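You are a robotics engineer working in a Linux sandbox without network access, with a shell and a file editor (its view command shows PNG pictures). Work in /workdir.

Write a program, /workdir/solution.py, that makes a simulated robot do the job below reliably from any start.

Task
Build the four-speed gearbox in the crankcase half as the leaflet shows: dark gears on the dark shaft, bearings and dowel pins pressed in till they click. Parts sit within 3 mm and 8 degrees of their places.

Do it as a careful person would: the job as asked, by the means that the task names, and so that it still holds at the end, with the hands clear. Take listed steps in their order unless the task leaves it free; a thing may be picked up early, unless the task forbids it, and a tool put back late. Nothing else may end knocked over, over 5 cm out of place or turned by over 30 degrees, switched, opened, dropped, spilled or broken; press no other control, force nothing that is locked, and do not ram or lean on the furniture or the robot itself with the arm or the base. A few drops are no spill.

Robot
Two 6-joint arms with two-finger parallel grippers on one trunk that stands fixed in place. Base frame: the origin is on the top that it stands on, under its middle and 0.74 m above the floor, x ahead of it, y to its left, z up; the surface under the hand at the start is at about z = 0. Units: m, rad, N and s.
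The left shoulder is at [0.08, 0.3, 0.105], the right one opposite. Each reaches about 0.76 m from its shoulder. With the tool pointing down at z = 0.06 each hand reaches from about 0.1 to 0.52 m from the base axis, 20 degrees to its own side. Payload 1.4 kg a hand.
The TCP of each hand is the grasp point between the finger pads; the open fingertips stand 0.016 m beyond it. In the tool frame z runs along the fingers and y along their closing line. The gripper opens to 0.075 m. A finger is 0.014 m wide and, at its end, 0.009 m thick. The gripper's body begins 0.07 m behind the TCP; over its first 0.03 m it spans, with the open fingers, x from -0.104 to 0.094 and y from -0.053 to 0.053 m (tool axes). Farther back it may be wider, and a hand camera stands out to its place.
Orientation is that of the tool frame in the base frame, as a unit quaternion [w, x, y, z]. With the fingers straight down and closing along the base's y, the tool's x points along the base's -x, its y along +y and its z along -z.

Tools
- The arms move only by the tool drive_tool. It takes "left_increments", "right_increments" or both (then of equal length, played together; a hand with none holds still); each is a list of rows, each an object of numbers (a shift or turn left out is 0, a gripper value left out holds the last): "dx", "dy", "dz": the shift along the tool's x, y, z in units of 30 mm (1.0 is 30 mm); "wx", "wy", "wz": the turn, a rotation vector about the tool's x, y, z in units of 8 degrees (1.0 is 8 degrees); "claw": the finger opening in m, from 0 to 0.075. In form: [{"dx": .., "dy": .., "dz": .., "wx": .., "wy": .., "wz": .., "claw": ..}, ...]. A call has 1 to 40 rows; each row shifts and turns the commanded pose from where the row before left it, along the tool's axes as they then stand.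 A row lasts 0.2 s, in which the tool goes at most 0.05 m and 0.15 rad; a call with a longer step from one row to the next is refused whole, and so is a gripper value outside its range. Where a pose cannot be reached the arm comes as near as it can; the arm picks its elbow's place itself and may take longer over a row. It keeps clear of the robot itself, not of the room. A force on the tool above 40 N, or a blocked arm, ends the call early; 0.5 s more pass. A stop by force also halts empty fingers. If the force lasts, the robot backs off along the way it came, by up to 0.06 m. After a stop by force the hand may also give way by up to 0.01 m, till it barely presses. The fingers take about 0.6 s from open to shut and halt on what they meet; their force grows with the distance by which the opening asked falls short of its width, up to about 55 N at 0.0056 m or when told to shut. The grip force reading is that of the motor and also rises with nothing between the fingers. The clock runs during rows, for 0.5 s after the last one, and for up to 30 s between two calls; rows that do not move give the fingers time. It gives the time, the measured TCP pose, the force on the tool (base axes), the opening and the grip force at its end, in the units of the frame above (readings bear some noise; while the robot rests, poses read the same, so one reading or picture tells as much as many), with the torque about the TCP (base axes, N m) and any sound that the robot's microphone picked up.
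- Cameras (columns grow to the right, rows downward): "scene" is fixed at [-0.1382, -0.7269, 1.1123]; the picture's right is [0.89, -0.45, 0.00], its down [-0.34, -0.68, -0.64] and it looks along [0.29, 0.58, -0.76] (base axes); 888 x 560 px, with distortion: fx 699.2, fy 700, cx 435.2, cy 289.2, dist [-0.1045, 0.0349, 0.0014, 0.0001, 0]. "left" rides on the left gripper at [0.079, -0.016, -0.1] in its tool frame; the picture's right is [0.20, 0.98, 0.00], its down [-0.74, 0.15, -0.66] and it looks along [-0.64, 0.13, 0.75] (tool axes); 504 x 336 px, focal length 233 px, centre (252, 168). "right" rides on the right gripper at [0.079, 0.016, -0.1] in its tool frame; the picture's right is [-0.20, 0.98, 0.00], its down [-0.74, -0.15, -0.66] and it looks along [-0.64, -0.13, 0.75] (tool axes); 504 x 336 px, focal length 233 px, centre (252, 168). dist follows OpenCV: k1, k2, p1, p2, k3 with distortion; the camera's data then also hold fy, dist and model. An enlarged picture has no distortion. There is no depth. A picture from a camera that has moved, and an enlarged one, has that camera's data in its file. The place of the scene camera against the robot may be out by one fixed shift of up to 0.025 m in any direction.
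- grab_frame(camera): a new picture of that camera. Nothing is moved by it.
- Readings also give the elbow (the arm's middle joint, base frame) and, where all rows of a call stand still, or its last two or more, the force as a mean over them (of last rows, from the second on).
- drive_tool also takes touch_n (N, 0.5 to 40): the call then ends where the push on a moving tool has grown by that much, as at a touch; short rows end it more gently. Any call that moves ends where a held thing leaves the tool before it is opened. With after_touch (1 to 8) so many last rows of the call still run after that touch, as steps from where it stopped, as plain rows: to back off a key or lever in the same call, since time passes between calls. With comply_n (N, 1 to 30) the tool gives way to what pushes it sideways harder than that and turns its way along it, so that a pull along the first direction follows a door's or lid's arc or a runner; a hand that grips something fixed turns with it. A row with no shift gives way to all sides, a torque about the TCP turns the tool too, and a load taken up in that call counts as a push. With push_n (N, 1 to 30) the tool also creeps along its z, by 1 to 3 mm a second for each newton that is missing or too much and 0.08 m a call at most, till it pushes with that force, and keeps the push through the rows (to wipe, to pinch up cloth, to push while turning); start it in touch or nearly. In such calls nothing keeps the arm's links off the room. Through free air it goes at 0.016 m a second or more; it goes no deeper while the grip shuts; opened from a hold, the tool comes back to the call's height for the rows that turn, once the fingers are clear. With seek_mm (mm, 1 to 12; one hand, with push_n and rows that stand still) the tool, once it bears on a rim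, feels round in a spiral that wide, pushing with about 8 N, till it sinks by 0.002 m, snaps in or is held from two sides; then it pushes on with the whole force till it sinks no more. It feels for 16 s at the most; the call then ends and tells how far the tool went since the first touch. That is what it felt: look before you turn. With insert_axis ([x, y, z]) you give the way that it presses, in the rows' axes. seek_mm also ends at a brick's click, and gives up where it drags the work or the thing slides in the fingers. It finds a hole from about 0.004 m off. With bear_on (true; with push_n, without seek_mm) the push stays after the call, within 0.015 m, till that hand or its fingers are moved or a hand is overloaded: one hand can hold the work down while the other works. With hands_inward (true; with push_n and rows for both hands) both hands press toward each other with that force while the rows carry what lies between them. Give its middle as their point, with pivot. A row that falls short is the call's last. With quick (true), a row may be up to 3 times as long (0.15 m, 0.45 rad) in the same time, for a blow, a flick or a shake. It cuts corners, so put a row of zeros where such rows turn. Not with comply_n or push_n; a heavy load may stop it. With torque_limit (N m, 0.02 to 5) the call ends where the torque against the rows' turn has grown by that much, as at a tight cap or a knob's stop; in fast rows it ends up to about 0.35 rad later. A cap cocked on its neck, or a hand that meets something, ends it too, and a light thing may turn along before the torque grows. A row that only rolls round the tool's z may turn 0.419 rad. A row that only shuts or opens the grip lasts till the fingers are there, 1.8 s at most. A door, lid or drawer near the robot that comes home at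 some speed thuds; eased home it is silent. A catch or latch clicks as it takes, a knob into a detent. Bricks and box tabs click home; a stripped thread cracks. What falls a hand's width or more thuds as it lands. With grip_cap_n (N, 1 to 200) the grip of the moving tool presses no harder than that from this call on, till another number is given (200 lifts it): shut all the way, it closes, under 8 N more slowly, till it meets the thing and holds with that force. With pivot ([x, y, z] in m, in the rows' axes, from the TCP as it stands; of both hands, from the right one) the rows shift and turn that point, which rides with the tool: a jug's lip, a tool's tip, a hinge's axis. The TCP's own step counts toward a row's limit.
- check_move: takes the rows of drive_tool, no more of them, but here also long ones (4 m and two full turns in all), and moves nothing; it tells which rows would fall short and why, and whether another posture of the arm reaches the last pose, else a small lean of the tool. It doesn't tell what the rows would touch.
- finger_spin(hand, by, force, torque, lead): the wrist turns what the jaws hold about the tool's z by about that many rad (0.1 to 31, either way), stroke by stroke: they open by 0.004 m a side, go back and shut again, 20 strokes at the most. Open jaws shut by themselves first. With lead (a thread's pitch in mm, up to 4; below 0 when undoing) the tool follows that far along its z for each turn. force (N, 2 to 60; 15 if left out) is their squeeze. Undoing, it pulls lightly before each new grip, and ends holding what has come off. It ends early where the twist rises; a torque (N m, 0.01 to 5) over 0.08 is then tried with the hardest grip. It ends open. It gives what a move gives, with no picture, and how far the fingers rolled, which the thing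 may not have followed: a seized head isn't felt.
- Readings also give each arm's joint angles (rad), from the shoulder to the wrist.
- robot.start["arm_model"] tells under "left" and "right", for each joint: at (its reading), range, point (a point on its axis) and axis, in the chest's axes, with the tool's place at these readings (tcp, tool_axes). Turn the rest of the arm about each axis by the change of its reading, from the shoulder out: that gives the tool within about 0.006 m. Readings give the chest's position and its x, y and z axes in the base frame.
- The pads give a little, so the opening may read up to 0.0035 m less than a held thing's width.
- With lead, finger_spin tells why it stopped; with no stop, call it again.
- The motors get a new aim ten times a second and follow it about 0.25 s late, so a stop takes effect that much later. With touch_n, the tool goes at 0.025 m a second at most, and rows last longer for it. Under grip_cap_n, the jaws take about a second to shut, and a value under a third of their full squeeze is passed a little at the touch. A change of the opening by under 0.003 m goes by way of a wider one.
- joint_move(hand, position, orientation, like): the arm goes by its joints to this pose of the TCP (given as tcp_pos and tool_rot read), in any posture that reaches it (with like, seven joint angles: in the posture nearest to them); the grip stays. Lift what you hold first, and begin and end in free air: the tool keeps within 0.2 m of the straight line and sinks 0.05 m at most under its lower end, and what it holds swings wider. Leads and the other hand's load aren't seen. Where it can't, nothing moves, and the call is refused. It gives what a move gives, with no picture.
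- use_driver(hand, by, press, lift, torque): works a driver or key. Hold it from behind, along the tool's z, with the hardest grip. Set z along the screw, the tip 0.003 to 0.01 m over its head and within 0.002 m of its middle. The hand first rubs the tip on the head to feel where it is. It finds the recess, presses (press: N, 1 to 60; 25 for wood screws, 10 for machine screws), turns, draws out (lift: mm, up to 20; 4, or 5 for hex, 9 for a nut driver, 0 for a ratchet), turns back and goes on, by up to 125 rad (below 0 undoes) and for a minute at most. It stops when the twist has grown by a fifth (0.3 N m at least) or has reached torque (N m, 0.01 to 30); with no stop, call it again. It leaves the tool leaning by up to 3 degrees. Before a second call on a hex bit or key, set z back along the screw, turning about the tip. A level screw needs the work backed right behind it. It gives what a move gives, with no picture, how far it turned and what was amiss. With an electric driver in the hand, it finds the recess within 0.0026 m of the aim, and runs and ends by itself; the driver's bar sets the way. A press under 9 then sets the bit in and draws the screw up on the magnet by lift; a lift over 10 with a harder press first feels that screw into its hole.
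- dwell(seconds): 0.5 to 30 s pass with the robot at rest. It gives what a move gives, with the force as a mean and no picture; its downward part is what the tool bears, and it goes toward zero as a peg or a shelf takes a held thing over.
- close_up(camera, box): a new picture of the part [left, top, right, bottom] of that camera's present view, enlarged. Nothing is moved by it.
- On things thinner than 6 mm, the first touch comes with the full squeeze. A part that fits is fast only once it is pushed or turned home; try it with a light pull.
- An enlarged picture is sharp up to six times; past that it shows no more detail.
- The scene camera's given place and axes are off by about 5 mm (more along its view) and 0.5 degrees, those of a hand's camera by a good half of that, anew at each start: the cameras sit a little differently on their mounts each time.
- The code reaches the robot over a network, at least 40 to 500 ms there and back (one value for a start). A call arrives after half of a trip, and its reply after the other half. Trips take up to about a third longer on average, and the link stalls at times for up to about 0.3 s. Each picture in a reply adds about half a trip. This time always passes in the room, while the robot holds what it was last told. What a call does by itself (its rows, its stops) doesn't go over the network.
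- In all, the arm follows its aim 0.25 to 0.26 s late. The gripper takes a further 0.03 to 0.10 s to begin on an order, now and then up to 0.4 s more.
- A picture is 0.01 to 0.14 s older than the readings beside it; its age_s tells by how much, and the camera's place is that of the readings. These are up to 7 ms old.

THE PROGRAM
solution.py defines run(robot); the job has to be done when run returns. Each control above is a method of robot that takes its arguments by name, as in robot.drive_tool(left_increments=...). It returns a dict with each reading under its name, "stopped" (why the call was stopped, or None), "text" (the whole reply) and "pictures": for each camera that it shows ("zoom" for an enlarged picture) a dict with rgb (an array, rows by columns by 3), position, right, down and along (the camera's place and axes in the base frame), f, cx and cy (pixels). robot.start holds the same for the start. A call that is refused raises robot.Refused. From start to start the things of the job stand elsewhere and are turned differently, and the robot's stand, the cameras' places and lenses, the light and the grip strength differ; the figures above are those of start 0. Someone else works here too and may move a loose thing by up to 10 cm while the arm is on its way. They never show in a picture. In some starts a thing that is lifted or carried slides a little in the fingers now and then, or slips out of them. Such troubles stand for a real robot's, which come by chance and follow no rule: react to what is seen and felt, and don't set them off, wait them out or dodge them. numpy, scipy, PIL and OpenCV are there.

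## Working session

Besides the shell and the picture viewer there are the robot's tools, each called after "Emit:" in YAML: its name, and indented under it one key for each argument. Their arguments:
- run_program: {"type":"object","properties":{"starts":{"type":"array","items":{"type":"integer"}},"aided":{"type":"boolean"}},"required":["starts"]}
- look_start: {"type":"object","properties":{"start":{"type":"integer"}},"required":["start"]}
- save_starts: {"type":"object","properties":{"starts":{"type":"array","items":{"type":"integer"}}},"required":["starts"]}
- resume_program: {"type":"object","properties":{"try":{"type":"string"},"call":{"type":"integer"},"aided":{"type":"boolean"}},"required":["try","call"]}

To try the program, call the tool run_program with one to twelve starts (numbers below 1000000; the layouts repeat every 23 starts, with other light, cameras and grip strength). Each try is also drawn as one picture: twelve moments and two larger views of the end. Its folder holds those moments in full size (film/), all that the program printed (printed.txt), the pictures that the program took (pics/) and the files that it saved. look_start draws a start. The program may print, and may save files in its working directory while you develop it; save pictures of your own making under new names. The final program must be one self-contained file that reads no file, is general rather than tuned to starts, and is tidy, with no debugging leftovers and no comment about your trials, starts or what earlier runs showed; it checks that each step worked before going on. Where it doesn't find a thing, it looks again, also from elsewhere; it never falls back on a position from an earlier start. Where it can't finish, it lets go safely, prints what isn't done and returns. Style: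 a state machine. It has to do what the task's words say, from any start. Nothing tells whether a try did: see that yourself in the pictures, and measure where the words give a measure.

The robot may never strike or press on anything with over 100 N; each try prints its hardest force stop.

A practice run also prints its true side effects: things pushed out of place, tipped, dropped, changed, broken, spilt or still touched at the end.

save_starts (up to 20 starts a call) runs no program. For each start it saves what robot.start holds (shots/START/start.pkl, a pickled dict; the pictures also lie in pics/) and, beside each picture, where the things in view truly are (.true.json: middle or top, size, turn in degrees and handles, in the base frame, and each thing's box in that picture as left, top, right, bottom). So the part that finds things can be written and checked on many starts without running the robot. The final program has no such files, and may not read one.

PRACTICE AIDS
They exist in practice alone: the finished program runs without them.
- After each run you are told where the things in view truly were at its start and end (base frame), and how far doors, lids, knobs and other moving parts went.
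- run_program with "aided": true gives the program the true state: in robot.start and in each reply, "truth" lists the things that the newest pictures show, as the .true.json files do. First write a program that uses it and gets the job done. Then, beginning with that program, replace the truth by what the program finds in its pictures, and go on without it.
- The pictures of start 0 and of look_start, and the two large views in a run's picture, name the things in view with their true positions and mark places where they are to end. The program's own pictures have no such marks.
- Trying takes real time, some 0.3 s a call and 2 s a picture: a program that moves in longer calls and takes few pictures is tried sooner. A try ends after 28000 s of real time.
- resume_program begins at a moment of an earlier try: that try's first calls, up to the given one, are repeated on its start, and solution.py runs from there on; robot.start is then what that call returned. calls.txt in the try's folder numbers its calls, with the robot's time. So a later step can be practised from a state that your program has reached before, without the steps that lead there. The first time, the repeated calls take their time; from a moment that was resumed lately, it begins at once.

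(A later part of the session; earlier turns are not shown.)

```bash
cd /workdir && wc -l src/*.py && cat src/a_geometry.py src/d_parts.py
```

```text
    99 src/a_geometry.py
   121 src/b_shapes.py
   229 src/c_vision.py
   223 src/d_parts.py
   348 src/e_arm.py
   181 src/f_planner.py
   163 src/g_choice.py
   190 src/h_search.py
   146 src/i_hand.py
   500 src/j_job.py
  2200 total
"""Builds the four-speed gearbox in the crankcase half, in the leaflet's order."""
from contextlib import suppress
from dataclasses import dataclass
from enum import Enum, auto

import cv2
import numpy as np
from scipy.spatial import ConvexHull
from scipy.spatial.transform import Rotation

MM = 0.001
DEG = np.pi / 180
AHEAD, LEFT, UP = np.eye(3)


# ---------------------------------------------------------------- poses

def rotation(vector):
    return cv2.Rodrigues(np.array(vector, float))[0]


def rotation_vector(matrix):
    return Rotation.from_matrix(matrix).as_rotvec()


def pose(position=(0, 0, 0), axes=np.eye(3)):
    result = np.eye(4)
    result[:3, :3], result[:3, 3] = axes, position
    return result


def about(axis, angles):
    """Frames turned about x, y or z (axis 0, 1 or 2), one for each angle."""
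    frames = np.tile(np.eye(4), np.shape(angles) + (1, 1))
    i, j = (axis + 1) % 3, (axis + 2) % 3
    frames[..., i, i] = frames[..., j, j] = np.cos(angles)
    frames[..., j, i], frames[..., i, j] = np.sin(angles), -np.sin(angles)
    return frames


def raised(frames, heights):
    """The frames moved straight up, by one height or by one each."""
    return frames + np.multiply.outer(heights, pose(UP) - np.eye(4))


def inverse(frames):
    return np.linalg.inv(frames)


def apply(frames, points):
    points = np.asarray(points, float)
    shift = frames[..., :3, 3] if points.ndim == 1 else frames[..., None, :3, 3]
    return points @ np.swapaxes(frames[..., :3, :3], -1, -2) + shift


def nudged(frame, twist):
    """The frame shifted and turned along its own axes."""
    return frame @ pose(twist[:3], rotation(twist[3:]))


def twist_between(start, end):
    step = inverse(start) @ end
    return np.r_[step[:3, 3], rotation_vector(step[:3, :3])]


def unit(vectors):
    return vectors / np.maximum(np.linalg.norm(vectors, axis=-1, keepdims=True), 1e-12)


def swing(start, end):
    """The shortest rotation that takes one direction into another."""
    axis = np.cross(start, end)
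    return rotation(unit(axis) * np.arctan2(np.linalg.norm(axis), start @ end))


def lean(frame):
    """The angle between a frame's z and the vertical."""
    return np.arccos(np.clip(frame[2, 2], -1, 1))


def upright(frame):
    """The frame with its z swung into the vertical."""
    return pose(frame[:3, 3], swing(frame[:3, 2], UP) @ frame[:3, :3])


def squared(frame, side):
    """The frame spun about its z till its y points as nearly as it can along a direction."""
    x, y = side @ frame[:3, :2]
    return frame @ about(2, np.arctan2(-x, y))


def heading(vector):
    return np.arctan2(vector[1], vector[0])


def between(start, end, shares):
    """Frames along the straight way from one frame to another."""
    twist = twist_between(start, end)
    return np.array([nudged(start, share * twist) for share in shares])
# ---------------------------------------------------------------- the kit (sizes in mm)

def gear(teeth):
    tip = 0.75 * teeth + 1.5
    collar = [(15.2, 10)] if tip > 19 else []
    return Turned([(8.8, 14.24), (9.56, 15), (11.74, 15), (12.45, 13.9), (12.45, 10), *collar, (tip, 10), (tip, 0)],
                  teeth, face=10)


def rod(radius, top, chamfer):
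    return [(0, top), (radius - chamfer, top), (radius, top - chamfer)]


def pinion(radius, hub, teeth, spigot):
    tip = 0.75 * teeth + 1.5
    return [(radius, 24), (hub, 24), (hub, 19), (tip, 19), (tip, 9), (spigot, 9), (spigot, 1)]


# Ranges of log(red / green) and log(blue / green).
TINTS = {"grey": (-0.1, 0.17, -0.3, 0.12), "orange": (0.12, 1.2, -0.9, -0.05), "red": (0.4, 2.0, -0.6, 0.15),
         "yellow": (-0.12, 0.33, -2.5, -0.4), "blue": (-1.5, -0.05, 0.15, 1.5), "bronze": (0.1, 0.9, -1.5, -0.42)}


@dataclass
class Kind:
    """A kind of part: the width and fingertip height of its grip, the circles (radius, height) that show its tint,
    and the tint of its flank. Its weight and how it lies when it has fallen over follow from its shape."""
    shape: Turned
    width: float
    grip: float
    tint: str
    marks: list
    flank: str = "grey"

    def __post_init__(self):
        self.width, self.grip = self.width * MM, self.grip * MM
        self.marks = np.vstack([circle(radius, height, np.inf)[0][::2] for radius, height in self.marks]) * MM
        self.tall = self.shape.height > 2 * self.shape.radius
        radii, lows, highs = np.array(self.shape.drums).T
        volumes = np.pi * (radii ** 2 - self.shape.profile[0, 0] ** 2) * (highs - lows)
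        self.weight = min(STEEL * volumes.sum(), 3.0)
        balance, angles = np.average((lows + highs) / 2, weights=volumes), np.arange(80, 100, 0.25) * DEG
        radii, heights = self.shape.profile.T
        levels = (np.outer(np.sin(angles), radii) + np.outer(np.cos(angles), balance - heights)).max(1)
        self.lying = pose(levels.min() * UP) @ about(1, angles[np.argmin(levels)]) @ pose(-balance * UP)


def gear_kind(teeth, tint):
    return Kind(gear(teeth), 1.5 * teeth - 1, 2.5, tint, [(13.9, 10)] if teeth > 20 else [(12.45, 12)])


STEEL = 77e3
SHANK = [(5, 35), (5, 60), (5, 85)]
KINDS = {
    "bearing": Kind(ring(7.7, 16, 9, 0.8, marks=(10.0, 13.7)), 32, 4.3, "orange", [(11.85, 9)]),
    "main shaft": Kind(Turned(rod(8.5, 96, 1.4) + pinion(8.5, 10, 14, 7.4), 14, face=19), 17, 76, "grey", SHANK),
    "counter shaft": Kind(Turned(rod(8.5, 96, 1.4) + [(8.5, 9), (7.4, 9), (7.4, 1)]), 17, 76, "grey", SHANK),
    "kick shaft": Kind(Turned(rod(7, 109, 1.3) + pinion(7, 10.4, 22, 6), 22, face=19), 14, 85, "yellow", SHANK,
                       "yellow"),
    "white bright gear": gear_kind(40, "grey"),
    "red bright gear": gear_kind(34, "red"),
    "red dark gear": gear_kind(20, "red"),
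    "yellow bright gear": gear_kind(30, "yellow"),
    "yellow dark gear": gear_kind(24, "yellow"),
    "blue bright gear": gear_kind(26, "blue"),
    "blue dark gear": gear_kind(28, "blue"),
    "spacer ring": Kind(ring(8.8, 13, 10, 0.8), 26, 2.5, "grey", [(10.9, 10)]),
    "bronze bush": Kind(ring(8.8, 12, 14, 0.8), 24, 3, "bronze", [(8.8, 11), (10.4, 14), (12, 8)], "bronze"),
    "shift drum": Kind(Turned(rod(6, 81, 1.1) + [(6, 69), (15, 69), (16, 68), (16, 9), (6, 9), (6, 1)]), 32, 52,
                       "grey", [(11, 69), (10, 45)]),
    "dowel pin": Kind(Turned(rod(5, 22, 1.2) + [(5, 1.2)], spacing=1.0), 10, 13, "grey", [(2, 22)]),
}
HOLDER_FOOT, HOLDER_PITCH = 6 * MM, 55 * MM
IN_HOLDER = ("main shaft", "counter shaft")


def stands(frame):
    return lean(frame) < 45 * DEG


@dataclass(eq=False)
class Part:
    """A part where it was last seen, and how much speaks for it."""
    name: str
    frame: np.ndarray
    evidence: float = 0.0
    brightness: float = 0.0

    @property
    def kind(self):
        return KINDS[self.name]

    @property
    def shape(self):
        return self.kind.shape

    @property
    def standing(self):
        return stands(self.frame)

    @property
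    def in_holder(self):
        return self.name in IN_HOLDER and self.standing and self.frame[2, 3] > 0

    @property
    def place(self):
        return apply(self.frame, self.shape.middle) * [1, 1, 0]

    @property
    def seat(self):
        """The part's frame, whichever way the part is spun about its axis."""
        return squared(self.frame, LEFT if self.standing else np.cross(UP, self.frame[:3, 2]))

    def resting(self, frame):
        """The pose nearest to a frame in which the part rests, at the height at which it stood."""
        axis, grip = frame[:3, 2], self.kind.grip * UP
        rest = pose(self.frame[2, 3] * UP) if stands(frame) else about(2, heading(axis)) @ self.kind.lying
        return pose(rest[:3, 3] + (apply(frame, grip) - apply(rest, grip)) * [1, 1, 0],
                    swing(axis, rest[:3, 2]) @ frame[:3, :3])


class Card:
    """The leaflet's card. Its frame lies on the bench under the middle of its lower edge; it leans back along x."""
    WIDTH, DEPTH, LOW, HIGH = 420, 151, 14, 270
    middle = np.array([DEPTH, 0, LOW + HIGH]) / 2 * MM
    grain, teeth = 2 * MM, 0

    def __init__(self):
        left, right = ([(0, y, self.LOW), (self.DEPTH, y, self.HIGH)] for y in (self.WIDTH / 2, -self.WIDTH / 2))
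        corners = np.array([*left, *right[::-1], left[0]])
        self.outline = polyline(corners * MM, 6 * MM)
        self.hides = Convex(np.vstack([corners, corners * [1, 1, 0]])).hides

    def edges(self, eye):
        return self.outline


class Case:
    """The crankcase half. Its frame lies on the bench under the counter shaft, with y toward the main shaft."""
    FLOOR, SEAT, RIM, WALL = 26.0, 35.0, 51.0, 4.95
    CORNERS = [(-48.95, -75.85, 27), (54.4, -79.4, 27), (79.6, -1.95, 27), (69.2, 85.6, 27), (-49, 94.1, 27)]
    HOLES = {"main": (0, 40.5, SEAT, 16.35, 20.35), "counter": (0, 0, SEAT, 16.35, 20.35),
             "kick": (0, -47, SEAT, 6.25, 13), "drum": (48, 28.3, SEAT, 6.25, 13),
             "near pin": (-30, 90.3, RIM, 5.15, 9.5), "far pin": (50.1, -67.7, RIM, 5.15, 9.5)}
    BOARD = (14.3, 7, 81.3, 110, 19)
    middle = np.array([12, 7, 43]) * MM
    grain, teeth = 1.2 * MM, 0

    def __init__(self):
        outer, inner = rounded(self.CORNERS, 0), rounded(self.CORNERS, self.WALL)
        self.hull = Convex([(x, y, z) for x, y in outer for z in (0, self.RIM - 0.8)])
        self.window = Convex([(x, y, z) for x, y in inner for z in (0, 100)])
        self.collars = [(ring(bore, radius, 3, 0.9, spacing=2.5), np.array([x, y, top - 3]) * MM)
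                        for x, y, top, bore, radius in self.HOLES.values()]
        loops = [np.c_[line, np.full(len(line), self.RIM)] * MM for line in (outer, inner)]
        points, tangents = joined([polyline(np.vstack([loop, loop[:1]]), 3 * MM) for loop in loops])
        keep = np.all([np.hypot(*(points - foot)[:, :2].T) > collar.radius for collar, foot in self.collars], 0)
        self.rim = points[keep], tangents[keep]
        self.outline = rounded(self.CORNERS, self.WALL / 2)[np.arange(35) % 7 % 3 == 0]

    def edges(self, eye):
        curves = [self.rim]
        for collar, foot in self.collars:
            points, tangents = collar.edges(eye - foot)
            keep = points[:, 2] > 1.5 * MM
            points = points + foot
            if foot[2] < self.SEAT * MM:
                keep &= self.through_window(points, eye, 0.0)
            else:
                in_wall = (self.hull.distance(points * [1, 1, 0.5]) < 0) & (self.window.distance(points) > 0)
                keep &= ~in_wall | (np.hypot(*(points - foot)[:, :2].T) < 7 * MM)
            curves.append((points[keep], tangents[keep]))
        return joined(curves)

    def through_window(self, points, eye, margin):
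        share = (self.RIM * MM - points[:, 2:]) / np.maximum(eye[2] - points[:, 2:], 1e-6)
        return self.window.distance(points + np.maximum(share, 0) * (eye - points)) < -margin

    def hides(self, points, eye, margin):
        open_to_view = self.through_window(points, eye, margin) & (points[:, 2] > (self.SEAT - 1.5) * MM)
        return self.hull.hides(points, eye, margin) & ~open_to_view

    def spot(self, hole, height):
        return pose(np.array([*self.HOLES[hole][:2], height]) * MM)


CASE, CARD = Case(), Card()


@dataclass
class Step:
    """One part of the leaflet: the heights of its foot when home and where it first meets its hole or shaft."""
    kind: str
    hole: str
    home: float
    entry: float
    pressed: bool = False

    @property
    def threaded(self):
        return self.entry > Case.RIM

    @property
    def spot(self):
        return CASE.spot(self.hole, self.home)

    @property
    def depth(self):
        return (self.entry - self.home) * MM


def leaflet_steps():
    floor, top = Case.FLOOR, Case.FLOOR + 96
    steps = [Step("bearing", hole, floor, Case.SEAT, pressed=True) for hole in ("main", "counter")]
    steps += [Step(hole + " shaft", hole, floor, Case.SEAT) for hole in ("main", "counter")]
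    steps += [Step("white bright gear", "counter", floor + 9, top), Step("kick shaft", "kick", floor, Case.SEAT)]
    for colour, height in (("red", 24), ("yellow", 39), ("blue", 54)):
        steps += [Step(colour + " dark gear", "main", floor + height, top),
                  Step(colour + " bright gear", "counter", floor + height, top)]
    for kind, height in (("spacer ring", 69), ("bronze bush", 79)):
        steps += [Step(kind, hole, floor + height, top) for hole in ("main", "counter")]
    steps.append(Step("shift drum", "drum", floor, Case.SEAT))
    return steps + [Step("dowel pin", hole, Case.RIM - 10, Case.RIM, pressed=True) for hole in ("near pin", "far pin")]
```

```bash
cd /workdir && cat src/e_arm.py src/f_planner.py
```

```text
# ---------------------------------------------------------------- the robot

DOWN = about(1, np.pi)
JOINT_LOW = np.array([-2.583, -1.535, 0.035, -1.535, 0.035, -2.059])
JOINT_HIGH = np.array([3.019, 2.059, 3.054, 1.535, 3.106, 2.059])
UPPER_ARM, FOREARM, WRIST, TOOL = 0.264, np.array([0.245, 0, 0.06]), 0.074, np.array([0.044, 0, 0.1662])
WIDEST = 0.075
TIP_BACK, TIP_FRONT, TIP = -6.5 * MM, 5.3 * MM, 16.7 * MM


def shoulder(side):
    return np.array([0.06, 0.3 * side, 0.105])


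def links(side, joints):
    """The frames of the upper arm, the forearm, the wrist and the tool."""
    q = np.moveaxis(joints, -1, 0)
    upper = pose(shoulder(side)) @ about(2, -side * q[0]) @ pose([0.02, 0, 0]) @ about(1, q[1])
    fore = upper @ pose(UPPER_ARM * UP) @ about(1, q[2] - np.pi / 2)
    wrist = fore @ pose(FOREARM) @ about(1, q[3] - np.pi / 2) @ pose(-WRIST * UP)
    return upper, fore, wrist, wrist @ about(0, side * (q[4] - np.pi / 2)) @ about(2, side * q[5]) @ DOWN @ pose(TOOL)


def solve(side, frames):
    """The joint angles for these tool frames; not a number where they are out of reach."""
    x, y, z = np.moveaxis(apply(frames, -TOOL) - shoulder(side), -1, 0)
    yaw = np.arctan2(y, x)
    hand = about(2, -yaw) @ frames @ DOWN
    pitch = np.arctan2(hand[..., 0, 2], hand[..., 2, 2])
    out, up, reach = np.hypot(x, y) - 0.02 + WRIST * np.sin(pitch), z + WRIST * np.cos(pitch), np.linalg.norm(FOREARM)
    cosine = (out ** 2 + up ** 2 - UPPER_ARM ** 2 - reach ** 2) / (2 * UPPER_ARM * reach)
    bend = np.arccos(np.where(np.abs(cosine) <= 1, cosine, np.nan))
    lift = np.arctan2(out, up) - np.arctan2(reach * np.sin(bend), UPPER_ARM + reach * cosine)
    elbow = bend + np.arctan2(FOREARM[2], FOREARM[0])
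    return np.stack([-side * yaw, lift, elbow, pitch + np.pi - lift - elbow,
                     np.pi / 2 - side * np.arcsin(np.clip(hand[..., 1, 2], -1, 1)),
                     side * np.arctan2(hand[..., 1, 0], hand[..., 1, 1])], -1)


def joint_room(joints):
    """How far a posture is from the nearest joint limit or from the stretched elbow."""
    room = np.minimum(joints - JOINT_LOW, JOINT_HIGH - joints).min(-1)
    return np.nan_to_num(np.minimum(room, 0.5 * (joints[..., 2] - 0.45)), nan=-1.0)


class Fingers:
    """The two fingers as the hand camera sees them, in the tool frame."""
    SECTIONS = [(15.3, -5.5, 3.3), (-12, -31, 8), (-45, -75, 22), (-61, -95, 25)]
    middle = np.zeros(3)
    grain, teeth = 0.5 * MM, 0

    def __init__(self, opening):
        self.half = opening / 2 / MM
        self.pieces = [Convex([(x, side * (self.half + y), z) for z, back, thick in pair
                               for x in (back, 5) for y in (0, thick)])
                       for side in (-1, 1) for pair in zip(self.SECTIONS, self.SECTIONS[1:])]

    def edges(self, eye):
        curves = []
        for side in (-1, 1):
            lines = [[(4.7, 3.3, 13.8), (4.7, 8.0, -12), (4.7, 22.1, -45.2)], [(5, 1, 15.3), (5, 2.4, 15.3)]]
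            if side * eye[1] < (self.half - 2) * MM:
                lines += [[(3.5, 0, 14.5), (-4.5, 0, 14.5)], [(-9.9, 0, 11.8), (-42, 1.4, -25.2)]]
            if abs(eye[1] - side * self.half * MM) > 2 * MM:
                lines.append([(4.7, 0, 13.8), (4.7, 2.3, -35.2)])
            curves += [polyline((np.array(line) + [0, self.half, 0]) * [MM, side * MM, MM], 1.2 * MM) for line in lines]
        return joined(curves)

    def hides(self, points, eye, margin):
        return np.any([piece.hides(points, eye, margin) for piece in self.pieces], 0)


class Calibration:
    """Learns from things seen with the hand camera how far the arm truly is from its readings.

    Its values are the joints' offsets and gains, the wrist's sag, the stand's pose and a local rest at the tool."""
    REST = np.array([0, 0.4, 1.3, 1.4, np.pi / 2, 0])
    LOCAL = np.r_[[1.0 * MM] * 3, [0.3 * DEG] * 3]
    SPREAD = np.r_[np.array([0.6, 0.5, 0.5, 2.5, 1.8, 2.5] + [0.5] * 6 + [1.0]) * DEG,
                   np.array([18, 18, 4]) * MM, np.array([0.4, 0.7, 0.4]) * DEG, LOCAL]

    def __init__(self, side):
        self.side, self.values, self.covariance = side, np.zeros(len(self.SPREAD)), np.diag(self.SPREAD ** 2)
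        self.learnt_at = None

    def offsets(self, joints, values):
        offsets = values[:6] + values[6:12] * np.sin(joints - self.REST)
        offsets[..., 3] += values[12] * np.sin(joints[..., 1:4].sum(-1))
        return offsets

    def stand(self, values):
        return nudged(pose(shoulder(self.side)), values[13:19]) @ pose(-shoulder(self.side))

    def tool(self, joints, values=None):
        values = self.values if values is None else values
        return nudged(self.stand(values) @ links(self.side, joints + self.offsets(joints, values))[-1], values[19:])

    def joints(self, frames):
        local = nudged(np.eye(4), self.values[19:])
        true = solve(self.side, inverse(self.stand(self.values)) @ frames @ inverse(local))
        return true - self.offsets(true - self.offsets(true, self.values), self.values)

    def learn(self, joints, seen, expected, noise):
        """A Kalman update: the thing with this pose in the tool frame stands at expected."""
        def miss(values):
            return twist_between(expected, self.tool(joints, values) @ seen)
        if self.learnt_at is not None:
            kept = np.r_[np.ones(19), np.full(6, 0.95 * np.exp(-np.linalg.norm(joints - self.learnt_at) / 0.25))]
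            self.values = self.values * kept
            self.covariance = self.covariance * np.outer(kept, kept) + np.diag((1 - kept ** 2) * self.SPREAD ** 2)
        values = self.values
        for _ in range(2):
            slope = np.stack([(miss(values + 1e-6 * step) - miss(values)) / 1e-6 for step in np.eye(len(values))], 1)
            surprise = miss(values) + slope @ (self.values - values)
            total = slope @ self.covariance @ slope.T + noise
            excess = max(0.0, surprise @ np.linalg.solve(total, surprise) / 12 - 1)
            covariance = self.covariance + np.diag(np.r_[np.zeros(19), excess * self.LOCAL ** 2])
            gain = covariance @ slope.T @ np.linalg.inv(slope @ covariance @ slope.T + noise)
            values = self.values - gain @ surprise
        self.values, self.covariance, self.learnt_at = values, covariance - gain @ slope @ covariance, joints


class Interrupted(Exception):
    """A move ended early."""


def row(twist):
    return dict(zip(("dx", "dy", "dz", "wx", "wy", "wz"), map(float, twist / np.repeat([0.03, 8 * DEG], 3))))


class Arm:
    """One arm with its gripper and camera. Frames are in the bench frame, as calibrated so far.

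    A joint moves only once its aim leads it by more than a dead band, whose middle and width are learnt on the way."""
    STIFFNESS = np.array([80, 80, 80, 40, 15, 15.0])
    LEVERS = np.array([0.4, 0.35, 0.35, 0.24, 0.17, 0.05])
    PROBES = 1e-6 * np.vstack([np.zeros(6), np.eye(6)])
    SHOULDER, FINE = 1, [1, 3, 4]

    def __init__(self, robot, name):
        self.robot, self.name, self.side = robot, name, 1 if name == "left" else -1
        self.calibration = Calibration(self.side)
        self.clicked, self.load = False, 0.0
        self.note(robot.start)
        self.commanded = self.reading
        self.sag, self.band = np.array([0, -4, -3, 0, 0, 0]) * 1e-3, np.array([5, 19, 15, 14, 11, 10]) * 1e-3
        self.lens = View(robot.start["pictures"][name])
        self.stated_mount = inverse(self.commanded) @ self.lens.pose
        self.mount = self.stated_mount

    def note(self, reply):
        w, x, y, z = reply[self.name + "_tool_rot"]
        self.joints = solve(self.side, pose(reply[self.name + "_tcp_pos"], Rotation.from_quat([x, y, z, w]).as_matrix()))
        self.posture = list(map(float, reply[self.name + "_joint angles"]))
        self.opening = reply[self.name + "_gripper_width"]
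        self.force = np.array(reply.get(self.name + "_mean force") or reply[self.name + "_wrist_force"])
        self.clicked = self.clicked or "snap" in str(reply.get("heard")) or "click" in str(reply.get("heard"))

    @property
    def reading(self):
        return links(self.side, self.joints)[-1]

    @property
    def tool(self):
        return self.calibration.tool(self.joints)

    @property
    def aim(self):
        return solve(self.side, self.commanded)

    @property
    def foot(self):
        return self.calibration.stand(self.calibration.values) @ pose(shoulder(self.side))

    def joints_for(self, frames):
        return self.calibration.joints(frames)

    def slopes(self, point):
        """How a point of the tool moves with each joint."""
        places = apply(self.calibration.tool(self.joints + self.PROBES), point)
        return (places[1:] - places[0]) / 1e-6

    def balanced(self, joints):
        """The aim that holds a posture against sag and load, in the middle of the dead bands."""
        heights = links(self.side, joints + self.PROBES)[-1][:, 2, 3]
        return joints + self.sag + self.load * (heights[1:] - heights[0]) / 1e-6 / self.STIFFNESS

    def anchor(self):
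        """Makes the present pose the commanded one, which the robot changes untold where it stops or falls short."""
        reading = self.reading
        x, y, z, w = Rotation.from_matrix(reading[:3, :3]).as_quat().tolist()
        with suppress(self.robot.Refused):
            self.note(self.robot.joint_move(hand=self.name, position=reading[:3, 3].tolist(), orientation=[w, x, y, z],
                                            like=self.posture))
            self.commanded = reading

    def reaches(self, frame):
        """Asks the robot whether it would go straight to a frame."""
        twist = twist_between(self.commanded, links(self.side, self.joints_for(frame))[-1])
        return "fall short" not in self.robot.check_move(**{self.name + "_increments": [row(twist)]})["text"]

    def send(self, rows):
        reply = self.robot.drive_tool(**{self.name + "_increments": rows})
        self.note(reply)
        if reply["stopped"]:
            self.commanded = self.reading
            raise Interrupted(reply["stopped"])

    def command(self, aims, opening=None, rest=1):
        """Takes the commanded pose through these joint postures, in steps as fine as the robot takes them."""
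        rows, commanded = [], self.commanded
        for end in links(self.side, np.array(aims))[-1]:
            twist = twist_between(commanded, end)
            count = int(max(np.linalg.norm(twist[:3]) / 0.049, np.linalg.norm(twist[3:]) / 0.148)) + 1
            for station in between(commanded, end, np.arange(1, count + 1) / count):
                step = twist_between(commanded, station).round(4)
                commanded = nudged(commanded, step)
                rows.append((row(step), commanded))
        rows += [({}, commanded) for _ in range(rest)]
        if opening is not None:
            rows[0][0]["claw"] = float(min(opening, WIDEST))
        for first in range(0, len(rows), 40):
            batch = rows[first:first + 40]
            try:
                self.send([increments for increments, _ in batch])
            except self.robot.Refused as refusal:
                raise Interrupted(str(refusal)) from refusal
            self.commanded = batch[-1][1]

    def follow(self, path, opening=None, rest=1, free=True, leading=None):
        """Drives through postures, leading each joint by its dead band; free tells that nothing is touched."""
        start = last = self.joints
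        if leading is None:
            leading = np.clip((self.aim - self.balanced(start)) / self.band, -1, 1)
        aims, turn = [], start
        for joints in path:
            turn = np.where((joints - last) * (last - turn) < 0, last, turn)
            leading = np.clip(leading + (joints - last) * self.LEVERS / (0.3 * MM), -1, 1)
            aims.append(self.balanced(joints) + self.band * leading)
            last = joints
        self.command(aims, opening, rest)
        if free:
            surprise = np.clip(last - self.joints, -0.008, 0.008) * (np.abs(leading) == 1)
            moved = (self.joints - turn) * leading > 0.004
            stuck = ~moved & (surprise * leading > 0.003)
            self.sag = np.clip(self.sag + 0.3 * surprise * (moved | stuck), -0.025, 0.025)
            self.band = np.clip(self.band + 0.1 * surprise * leading * moved, 0.002, 0.03)

    def line(self, goal, stride=0.01, **options):
        """Moves the tool straight to a frame."""
        twist = twist_between(self.tool, goal)
        count = int(max(np.linalg.norm(twist[:3]), 0.2 * np.linalg.norm(twist[3:])) / stride) + 1
        path = self.joints_for(between(self.tool, goal, np.arange(1, count + 1) / count))
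        if np.isnan(path).any() or joint_room(path[-1]) < -0.1:
            raise Interrupted("out of reach")
        self.follow(np.clip(path, JOINT_LOW + 0.02, JOINT_HIGH - 0.02), **options)

    def nudge(self, change, rows=1, free=True):
        """Turns some joints, while friction holds the others still."""
        self.follow(self.joints + np.outer(np.arange(1, rows + 1) / rows, change), free=free, leading=np.sign(change))

    def fine_change(self, point, target):
        """The turns of shoulder and wrist that bring a point of the tool to a target, and how far each moves it."""
        slopes, change = self.slopes(point), np.zeros(6)
        change[self.FINE] = np.linalg.solve(slopes[self.FINE].T, target - apply(self.tool, point))
        return change, np.abs(change) * np.linalg.norm(slopes, axis=1)

    def centre(self, point, target, height, tolerance, tries=7):
        """Brings a point of the tool to a height over a target, so that the shoulder alone would take it there."""
        for _ in range(tries):
            change, ways = self.fine_change(point, target)
            lift = self.slopes(point)[self.SHOULDER, 2]
            change[self.SHOULDER] += height / lift
            ways[self.SHOULDER] = abs(change[self.SHOULDER] * lift)
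            amiss = ways > np.where(np.arange(6) == self.SHOULDER, tolerance[1], tolerance[0])
            if not amiss.any():
                return True
            self.nudge(change * amiss)
        return False

    def lower(self, point, height, free=False):
        """Takes a point of the tool down or up to a height with the shoulder alone, which keeps it over its place."""
        way = height - apply(self.tool, point)[2]
        change = np.eye(6)[self.SHOULDER] * way / self.slopes(point)[self.SHOULDER, 2]
        self.nudge(change, int(abs(way) / (2.5 * MM)) + 1, free)

    def bear(self, newtons):
        """Stretches the soft joints so that the fingertips press straight down with this force."""
        change = self.slopes(TIP * UP) @ (self.force - newtons * UP) / self.STIFFNESS
        self.command(self.aim + np.outer([0.33, 0.67, 1], change))

    def ease(self):
        """Takes back what the arm presses with."""
        for _ in range(3):
            self.command([self.balanced(self.joints)], rest=0)
            if np.linalg.norm(self.force) < 6:
                break

    def press(self):
        """Presses down ever harder till something clicks; tells whether it did."""
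        for newtons in (10, 17, 23, 28, 33):
            if not self.clicked:
                self.bear(newtons)
        self.ease()
        return self.clicked

    def grip(self, opening):
        self.send([{"claw": float(min(opening, WIDEST))}])

    def look(self, points=None):
        """A picture from the hand camera, enlarged round these points if they are given."""
        self.lens.pose = self.tool @ self.mount
        view = take_picture(self.robot, self.name, self.lens, points)
        self.joints = solve(self.side, view.pose @ inverse(self.stated_mount))
        view.pose, view.blockers = self.tool @ self.mount, [(Fingers(self.opening), self.tool)]
        return view

    def find_fingers(self):
        """Measures where the camera truly sits from the outline of the fingers."""
        for view in (self.lens, self.look()):
            view.pose, view.blockers = self.mount, []
            fit = locate(view, Fingers(self.opening), np.eye(4), [4 * MM] * 3 + [0.3 * DEG] * 3, 8 * MM)
            if fit.quality > 0.55:
                self.mount = inverse(fit.frame) @ self.mount
                return

    def learn(self, view, fit, expected, doubt):
        """Improves the calibration by a fit of a thing known to be at expected, give or take doubt along and about
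        the bench's axes. The view and the fit move along."""
        before, axes = self.tool, np.kron(np.eye(2), expected[:3, :3])
        noise = np.linalg.inv(fit.information + np.diag([1e3] * 3 + [1.0] * 3)) + axes.T @ np.diag(np.square(doubt)) @ axes
        self.calibration.learn(self.joints, inverse(before) @ fit.frame, expected, noise)
        change = self.tool @ inverse(before)
        fit.frame = change @ fit.frame
        view.pose, view.blockers[0] = change @ view.pose, (Fingers(self.opening), self.tool)


def take_picture(robot, camera, whole, points):
    """The camera's picture, enlarged as far as these points allow; whole is a full view from the same place."""
    if points is not None:
        pixels = np.clip(whole.project(np.asarray(points)), 0, whole.size)
        low, high = pixels.min(0), pixels.max(0)
        share = max(((high - low) / whole.size).max(), 1 / 6)
        if share < 0.9:
            corner = np.clip((low + high - share * whole.size) / 2, 0, (1 - share) * whole.size)
            box = [int(round(value)) for value in (*corner, *(corner + share * whole.size))]
            return View(robot.close_up(camera=camera, box=box)["pictures"]["zoom"])
    return View(robot.grab_frame(camera=camera)["pictures"][camera])
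# ---------------------------------------------------------------- room to move

def column(frame, top, radius=0.0, half=(0.0, 0.0), slope=0.0):
    """An obstacle that rises from the bench: a rounded box in plan, whose top may slope along its x."""
    return [*frame[:2, 3], heading(frame[:2, 0]), *half, radius, top, slope]


def gaps(columns, balls):
    """How far each ball (x, y, z, radius) is beside and above each column."""
    x, y, yaw, half_u, half_v, radius, top, slope = columns.T.astype(np.float32)
    balls = balls.astype(np.float32)[..., None]
    dx, dy = balls[..., 0, :] - x, balls[..., 1, :] - y
    u, v = dx * np.cos(yaw) + dy * np.sin(yaw), dy * np.cos(yaw) - dx * np.sin(yaw)
    beside = np.hypot(np.maximum(np.abs(u) - half_u, 0), np.maximum(np.abs(v) - half_v, 0)) - radius
    above = balls[..., 2, :] - top - slope * np.clip(u, -half_u, half_u)
    return beside - balls[..., 3, :], above - balls[..., 3, :]


def clearances(columns, beside, above):
    """The distance from each column to the nearest ball."""
    above = above / np.hypot(1, columns[:, 7]).astype(np.float32)
    return np.where(above > 0, np.hypot(np.maximum(beside, 0), above), np.maximum(beside, above)).min(-2)


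def hand_balls(side, opening):
    """Balls that cover the fingers, the gripper's body and its camera, in the tool frame."""
    half, balls = opening / 2 / MM, []
    heights, backs, thicknesses = np.array(Fingers.SECTIONS[::-1]).T
    for z in (TIP / MM, 9, 2, -5, -12, -20, -28, -36, -45, -53):
        back, thick = np.interp(z, heights, backs) - 1, max(np.interp(z, heights, thicknesses), 7)
        balls += [(x, sign * (half + y), z, 0) for x in np.linspace(back, 5, int((5 - back) / 11) + 2)
                  for y in (0, thick) for sign in (-1, 1)]
    wide = max(49, half + 21)
    balls += [(x, y, -66, 5) for x in np.linspace(-99, 5, 11) for y in np.linspace(-wide, wide, 11)]
    balls += [(x, y, -85, 10) for x in (-94, -47, 0) for y in (-43, 0, 43)]
    balls += [(-44, 0, z, 32) for z in (-110, -140)] + [(-44, 0, -175, 45), (79, -16 * side, -111, 17)]
    balls += [(x, -x * side / 5, -117, 6) for x in (0, 15, 30, 45, 58)]
    return np.array(balls) * MM


def part_balls(shape, frame):
    balls = []
    for radius, low, high in shape.drums:
        if high - low > 3 * radius:
            balls += [(0, 0, z, radius) for z in np.linspace(low + radius, high - radius, 6)]
        else:
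            balls += [(*point, 0) for z in (low, high) for point in circle(radius, z, np.inf)[0]]
    return moved_balls(frame, np.array(balls))


def moved_balls(frames, balls):
    centres = apply(frames, balls[:, :3])
    return np.concatenate([centres, np.broadcast_to(balls[:, 3:], centres[..., :1].shape)], -1)


class Bench:
    """What is known to be on the bench."""

    def __init__(self):
        self.case = self.card = self.holder = None
        self.arms, self.loose, self.built = [], [], []

    def columns(self, without=None):
        """All obstacles, the bench itself first. The robot keeps its hands farther from itself than touching needs."""
        columns = [column(np.eye(4), 0, 5.0), column(np.eye(4), 1.0, 0.055)]
        for arm in self.arms:
            columns += [column(arm.foot, 0.2, 0.068), column(arm.foot, 0.004, half=(0.036, 0.1))]
        if self.case is None:
            return np.array(columns)
        x, y, half_x, half_y, top = np.array(Case.BOARD) * MM
        columns.append(column(self.case @ pose([x, y, 0]), top, half=(half_x, half_y)))
        for start, end in zip(CASE.outline * MM, np.roll(CASE.outline, 1, 0) * MM):
            wall = self.case @ pose([*(start + end) / 2, 0]) @ about(2, heading(end - start))
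            columns.append(column(wall, Case.RIM * MM, 3 * MM, (np.linalg.norm(end - start) / 2, 0)))
        for hole, (_, _, top, _, radius) in Case.HOLES.items():
            columns.append(column(self.case @ CASE.spot(hole, 0), top * MM, radius * MM))
        columns.append(column(self.card @ pose(CARD.middle), CARD.middle[2] + 0.01, 5 * MM,
                              (Card.DEPTH / 2 * MM, Card.WIDTH / 2 * MM), (Card.HIGH - Card.LOW) / Card.DEPTH))
        columns.append(column(self.card @ pose([Card.DEPTH * MM + 0.22, 0, 0]), 2.0, half=(0.2, 2.0)))
        if self.holder is not None:
            columns.append(column(self.holder, 0.015, 2 * MM, (0.11, 0.045)))
        for part in self.loose + self.built:
            if part is not without:
                for radius, low, high in part.shape.drums:
                    ends = apply(part.frame, [low * UP, high * UP])
                    run = ends[1] - ends[0]
                    columns.append(column(pose(ends.mean(0)) @ about(2, heading(run)),
                                          ends[:, 2].max() + radius * np.sin(lean(part.frame)), radius,
                                          (np.hypot(*run[:2]) / 2, 0)))
        return np.array(columns)

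    def room(self, places, without=None):
        """How far each of these places is from the nearest obstacle."""
        return gaps(self.columns(without)[1:], np.c_[places, np.zeros(len(places))])[0].min(1)

    def fixed_blockers(self):
        return [(CASE, self.case), (CARD, self.card)] + [(part.shape, part.frame) for part in self.built]

    def blockers(self, without=None):
        return [(CASE, self.case)] + [(part.shape, part.frame) for part in self.loose + self.built if part is not without]


def near(columns, points, distance):
    beside, _ = gaps(columns, np.c_[points, np.zeros(len(points))])
    return columns[beside.min(0) < distance]


def clearance(bench, frames, balls, without=None):
    """For each of these tool frames, the distance from the balls to the nearest obstacle."""
    columns = near(bench.columns(without), frames[:, :3, 3], 0.17)
    return np.array([clearances(columns, *gaps(columns, moved_balls(frame, balls))).min() for frame in frames])


# ---------------------------------------------------------------- ways through the air

def aloft(arm, frame, height, radius=1.0, pivot=np.zeros(3)):
    """The joints that bring a point of a tool frame up to a height and in to a radius, pitched outward as needed."""
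    point = apply(frame, pivot)
    outward = (point - shoulder(arm.side)) * [1, 1, 0]
    place = point - unit(outward) * max(np.linalg.norm(outward) - radius, 0) + max(height - point[2], 0) * UP
    facing = about(2, heading(outward))
    joints = arm.joints_for(pose(place) @ facing @ about(1, -np.arange(0, 80, 2) * DEG) @ facing.T @ pose(-point) @ frame)
    return joints[np.argmax(np.minimum(joint_room(joints), 0.04))]


def ascent(arm, frame, height, pivot):
    """Postures that take a point of a tool frame straight up to a height."""
    start = apply(frame, pivot)[2]
    return [aloft(arm, frame, level, pivot=pivot) for level in np.linspace(start, max(height, start), 6)[1:]]


def paced(arm, stations, strides):
    """Postures along a path, one for each row; each station has a longest stride, toward which the pace eases."""
    frames = links(arm.side, stations)[-1]
    shifts = np.linalg.norm(np.diff(frames[:, :3, 3], axis=0), axis=1)
    turns = np.linalg.norm(np.diff(frames[:, :3, :3], axis=0), axis=(1, 2)) / np.sqrt(2)
    ways = np.r_[0, np.cumsum(np.maximum(shifts, 0.31 * turns) + 1e-9)]
    fine = np.linspace(0, ways[-1], 200)
    paces = np.minimum((strides + 0.7 * np.abs(fine[:, None] - ways)).min(1), 0.036)
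    rows = np.cumsum(fine[1] / paces)
    stops = np.interp(np.linspace(0, rows[-1], int(rows[-1]) + 2)[1:], rows, fine)
    return np.stack([np.interp(stops, ways, angles) for angles in stations.T], 1)


def route(arm, bench, goal, balls, pivot):
    """A path to the goal posture that takes a point of the tool up, across above all loose things and down again."""
    ends = np.array([arm.tool, arm.calibration.tool(goal)])
    points = apply(ends, pivot)
    hang = (points[:, 2] - apply(ends, balls[:, :3])[..., 2].min(1)).max()
    heights = [0.135 + hang, 0.165 + hang, 0.2 + hang]
    if np.linalg.norm((points[1] - points[0])[:2]) < 0.05:
        heights.insert(0, points[:, 2].max())
    best, best_slack = None, -np.inf
    for height, radius in [(height, radius) for height in heights for radius in (1.0, 0.33)]:
        up, down = (ascent(arm, frame, height, pivot) for frame in ends)
        corners = [up[-1], *(aloft(arm, frame, height, radius, pivot) for frame in ends), down[-1]]
        across = [np.linspace(start, end, count, endpoint=False)[1:]
                  for start, end, count in zip(corners, corners[1:], (5, 20, 5))]
        stations = np.vstack([arm.joints, *up, across[0], corners[1], across[1], corners[2], across[2], *down[::-1], goal])
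        if np.isnan(stations).any():
            continue
        frames = arm.calibration.tool(stations)
        clear = clearance(bench, frames, balls)
        distances = np.linalg.norm(frames[:, None, :3, 3] - ends[:, :3, 3], axis=-1)
        slack = (clear - np.minimum((clear[[0, -1]] - 3 * MM + 0.15 * distances).min(1), 0.025)).min()
        if slack > best_slack:
            strides = np.maximum(0.6 * clear, 8 * MM)
            strides[[0, -1]] = 8 * MM
            best, best_slack = paced(arm, stations, strides), slack
        if slack >= 0:
            break
    if best is None:
        raise Interrupted("no way there")
    return best


def vantage(arm, point, height, turn=0.0):
    """A posture from which the hand camera overlooks the bench round a point, from a side given by turn."""
    outward = (point - shoulder(arm.side)) * [1, 1, 0]
    place = shoulder(arm.side) * [1, 1, 0] + unit(outward) * np.clip(np.linalg.norm(outward), 0.28, 0.53)
    return aloft(arm, pose(place) @ about(2, heading(outward) + turn) @ pose([-0.13, 0, 0]) @ DOWN, height)
```

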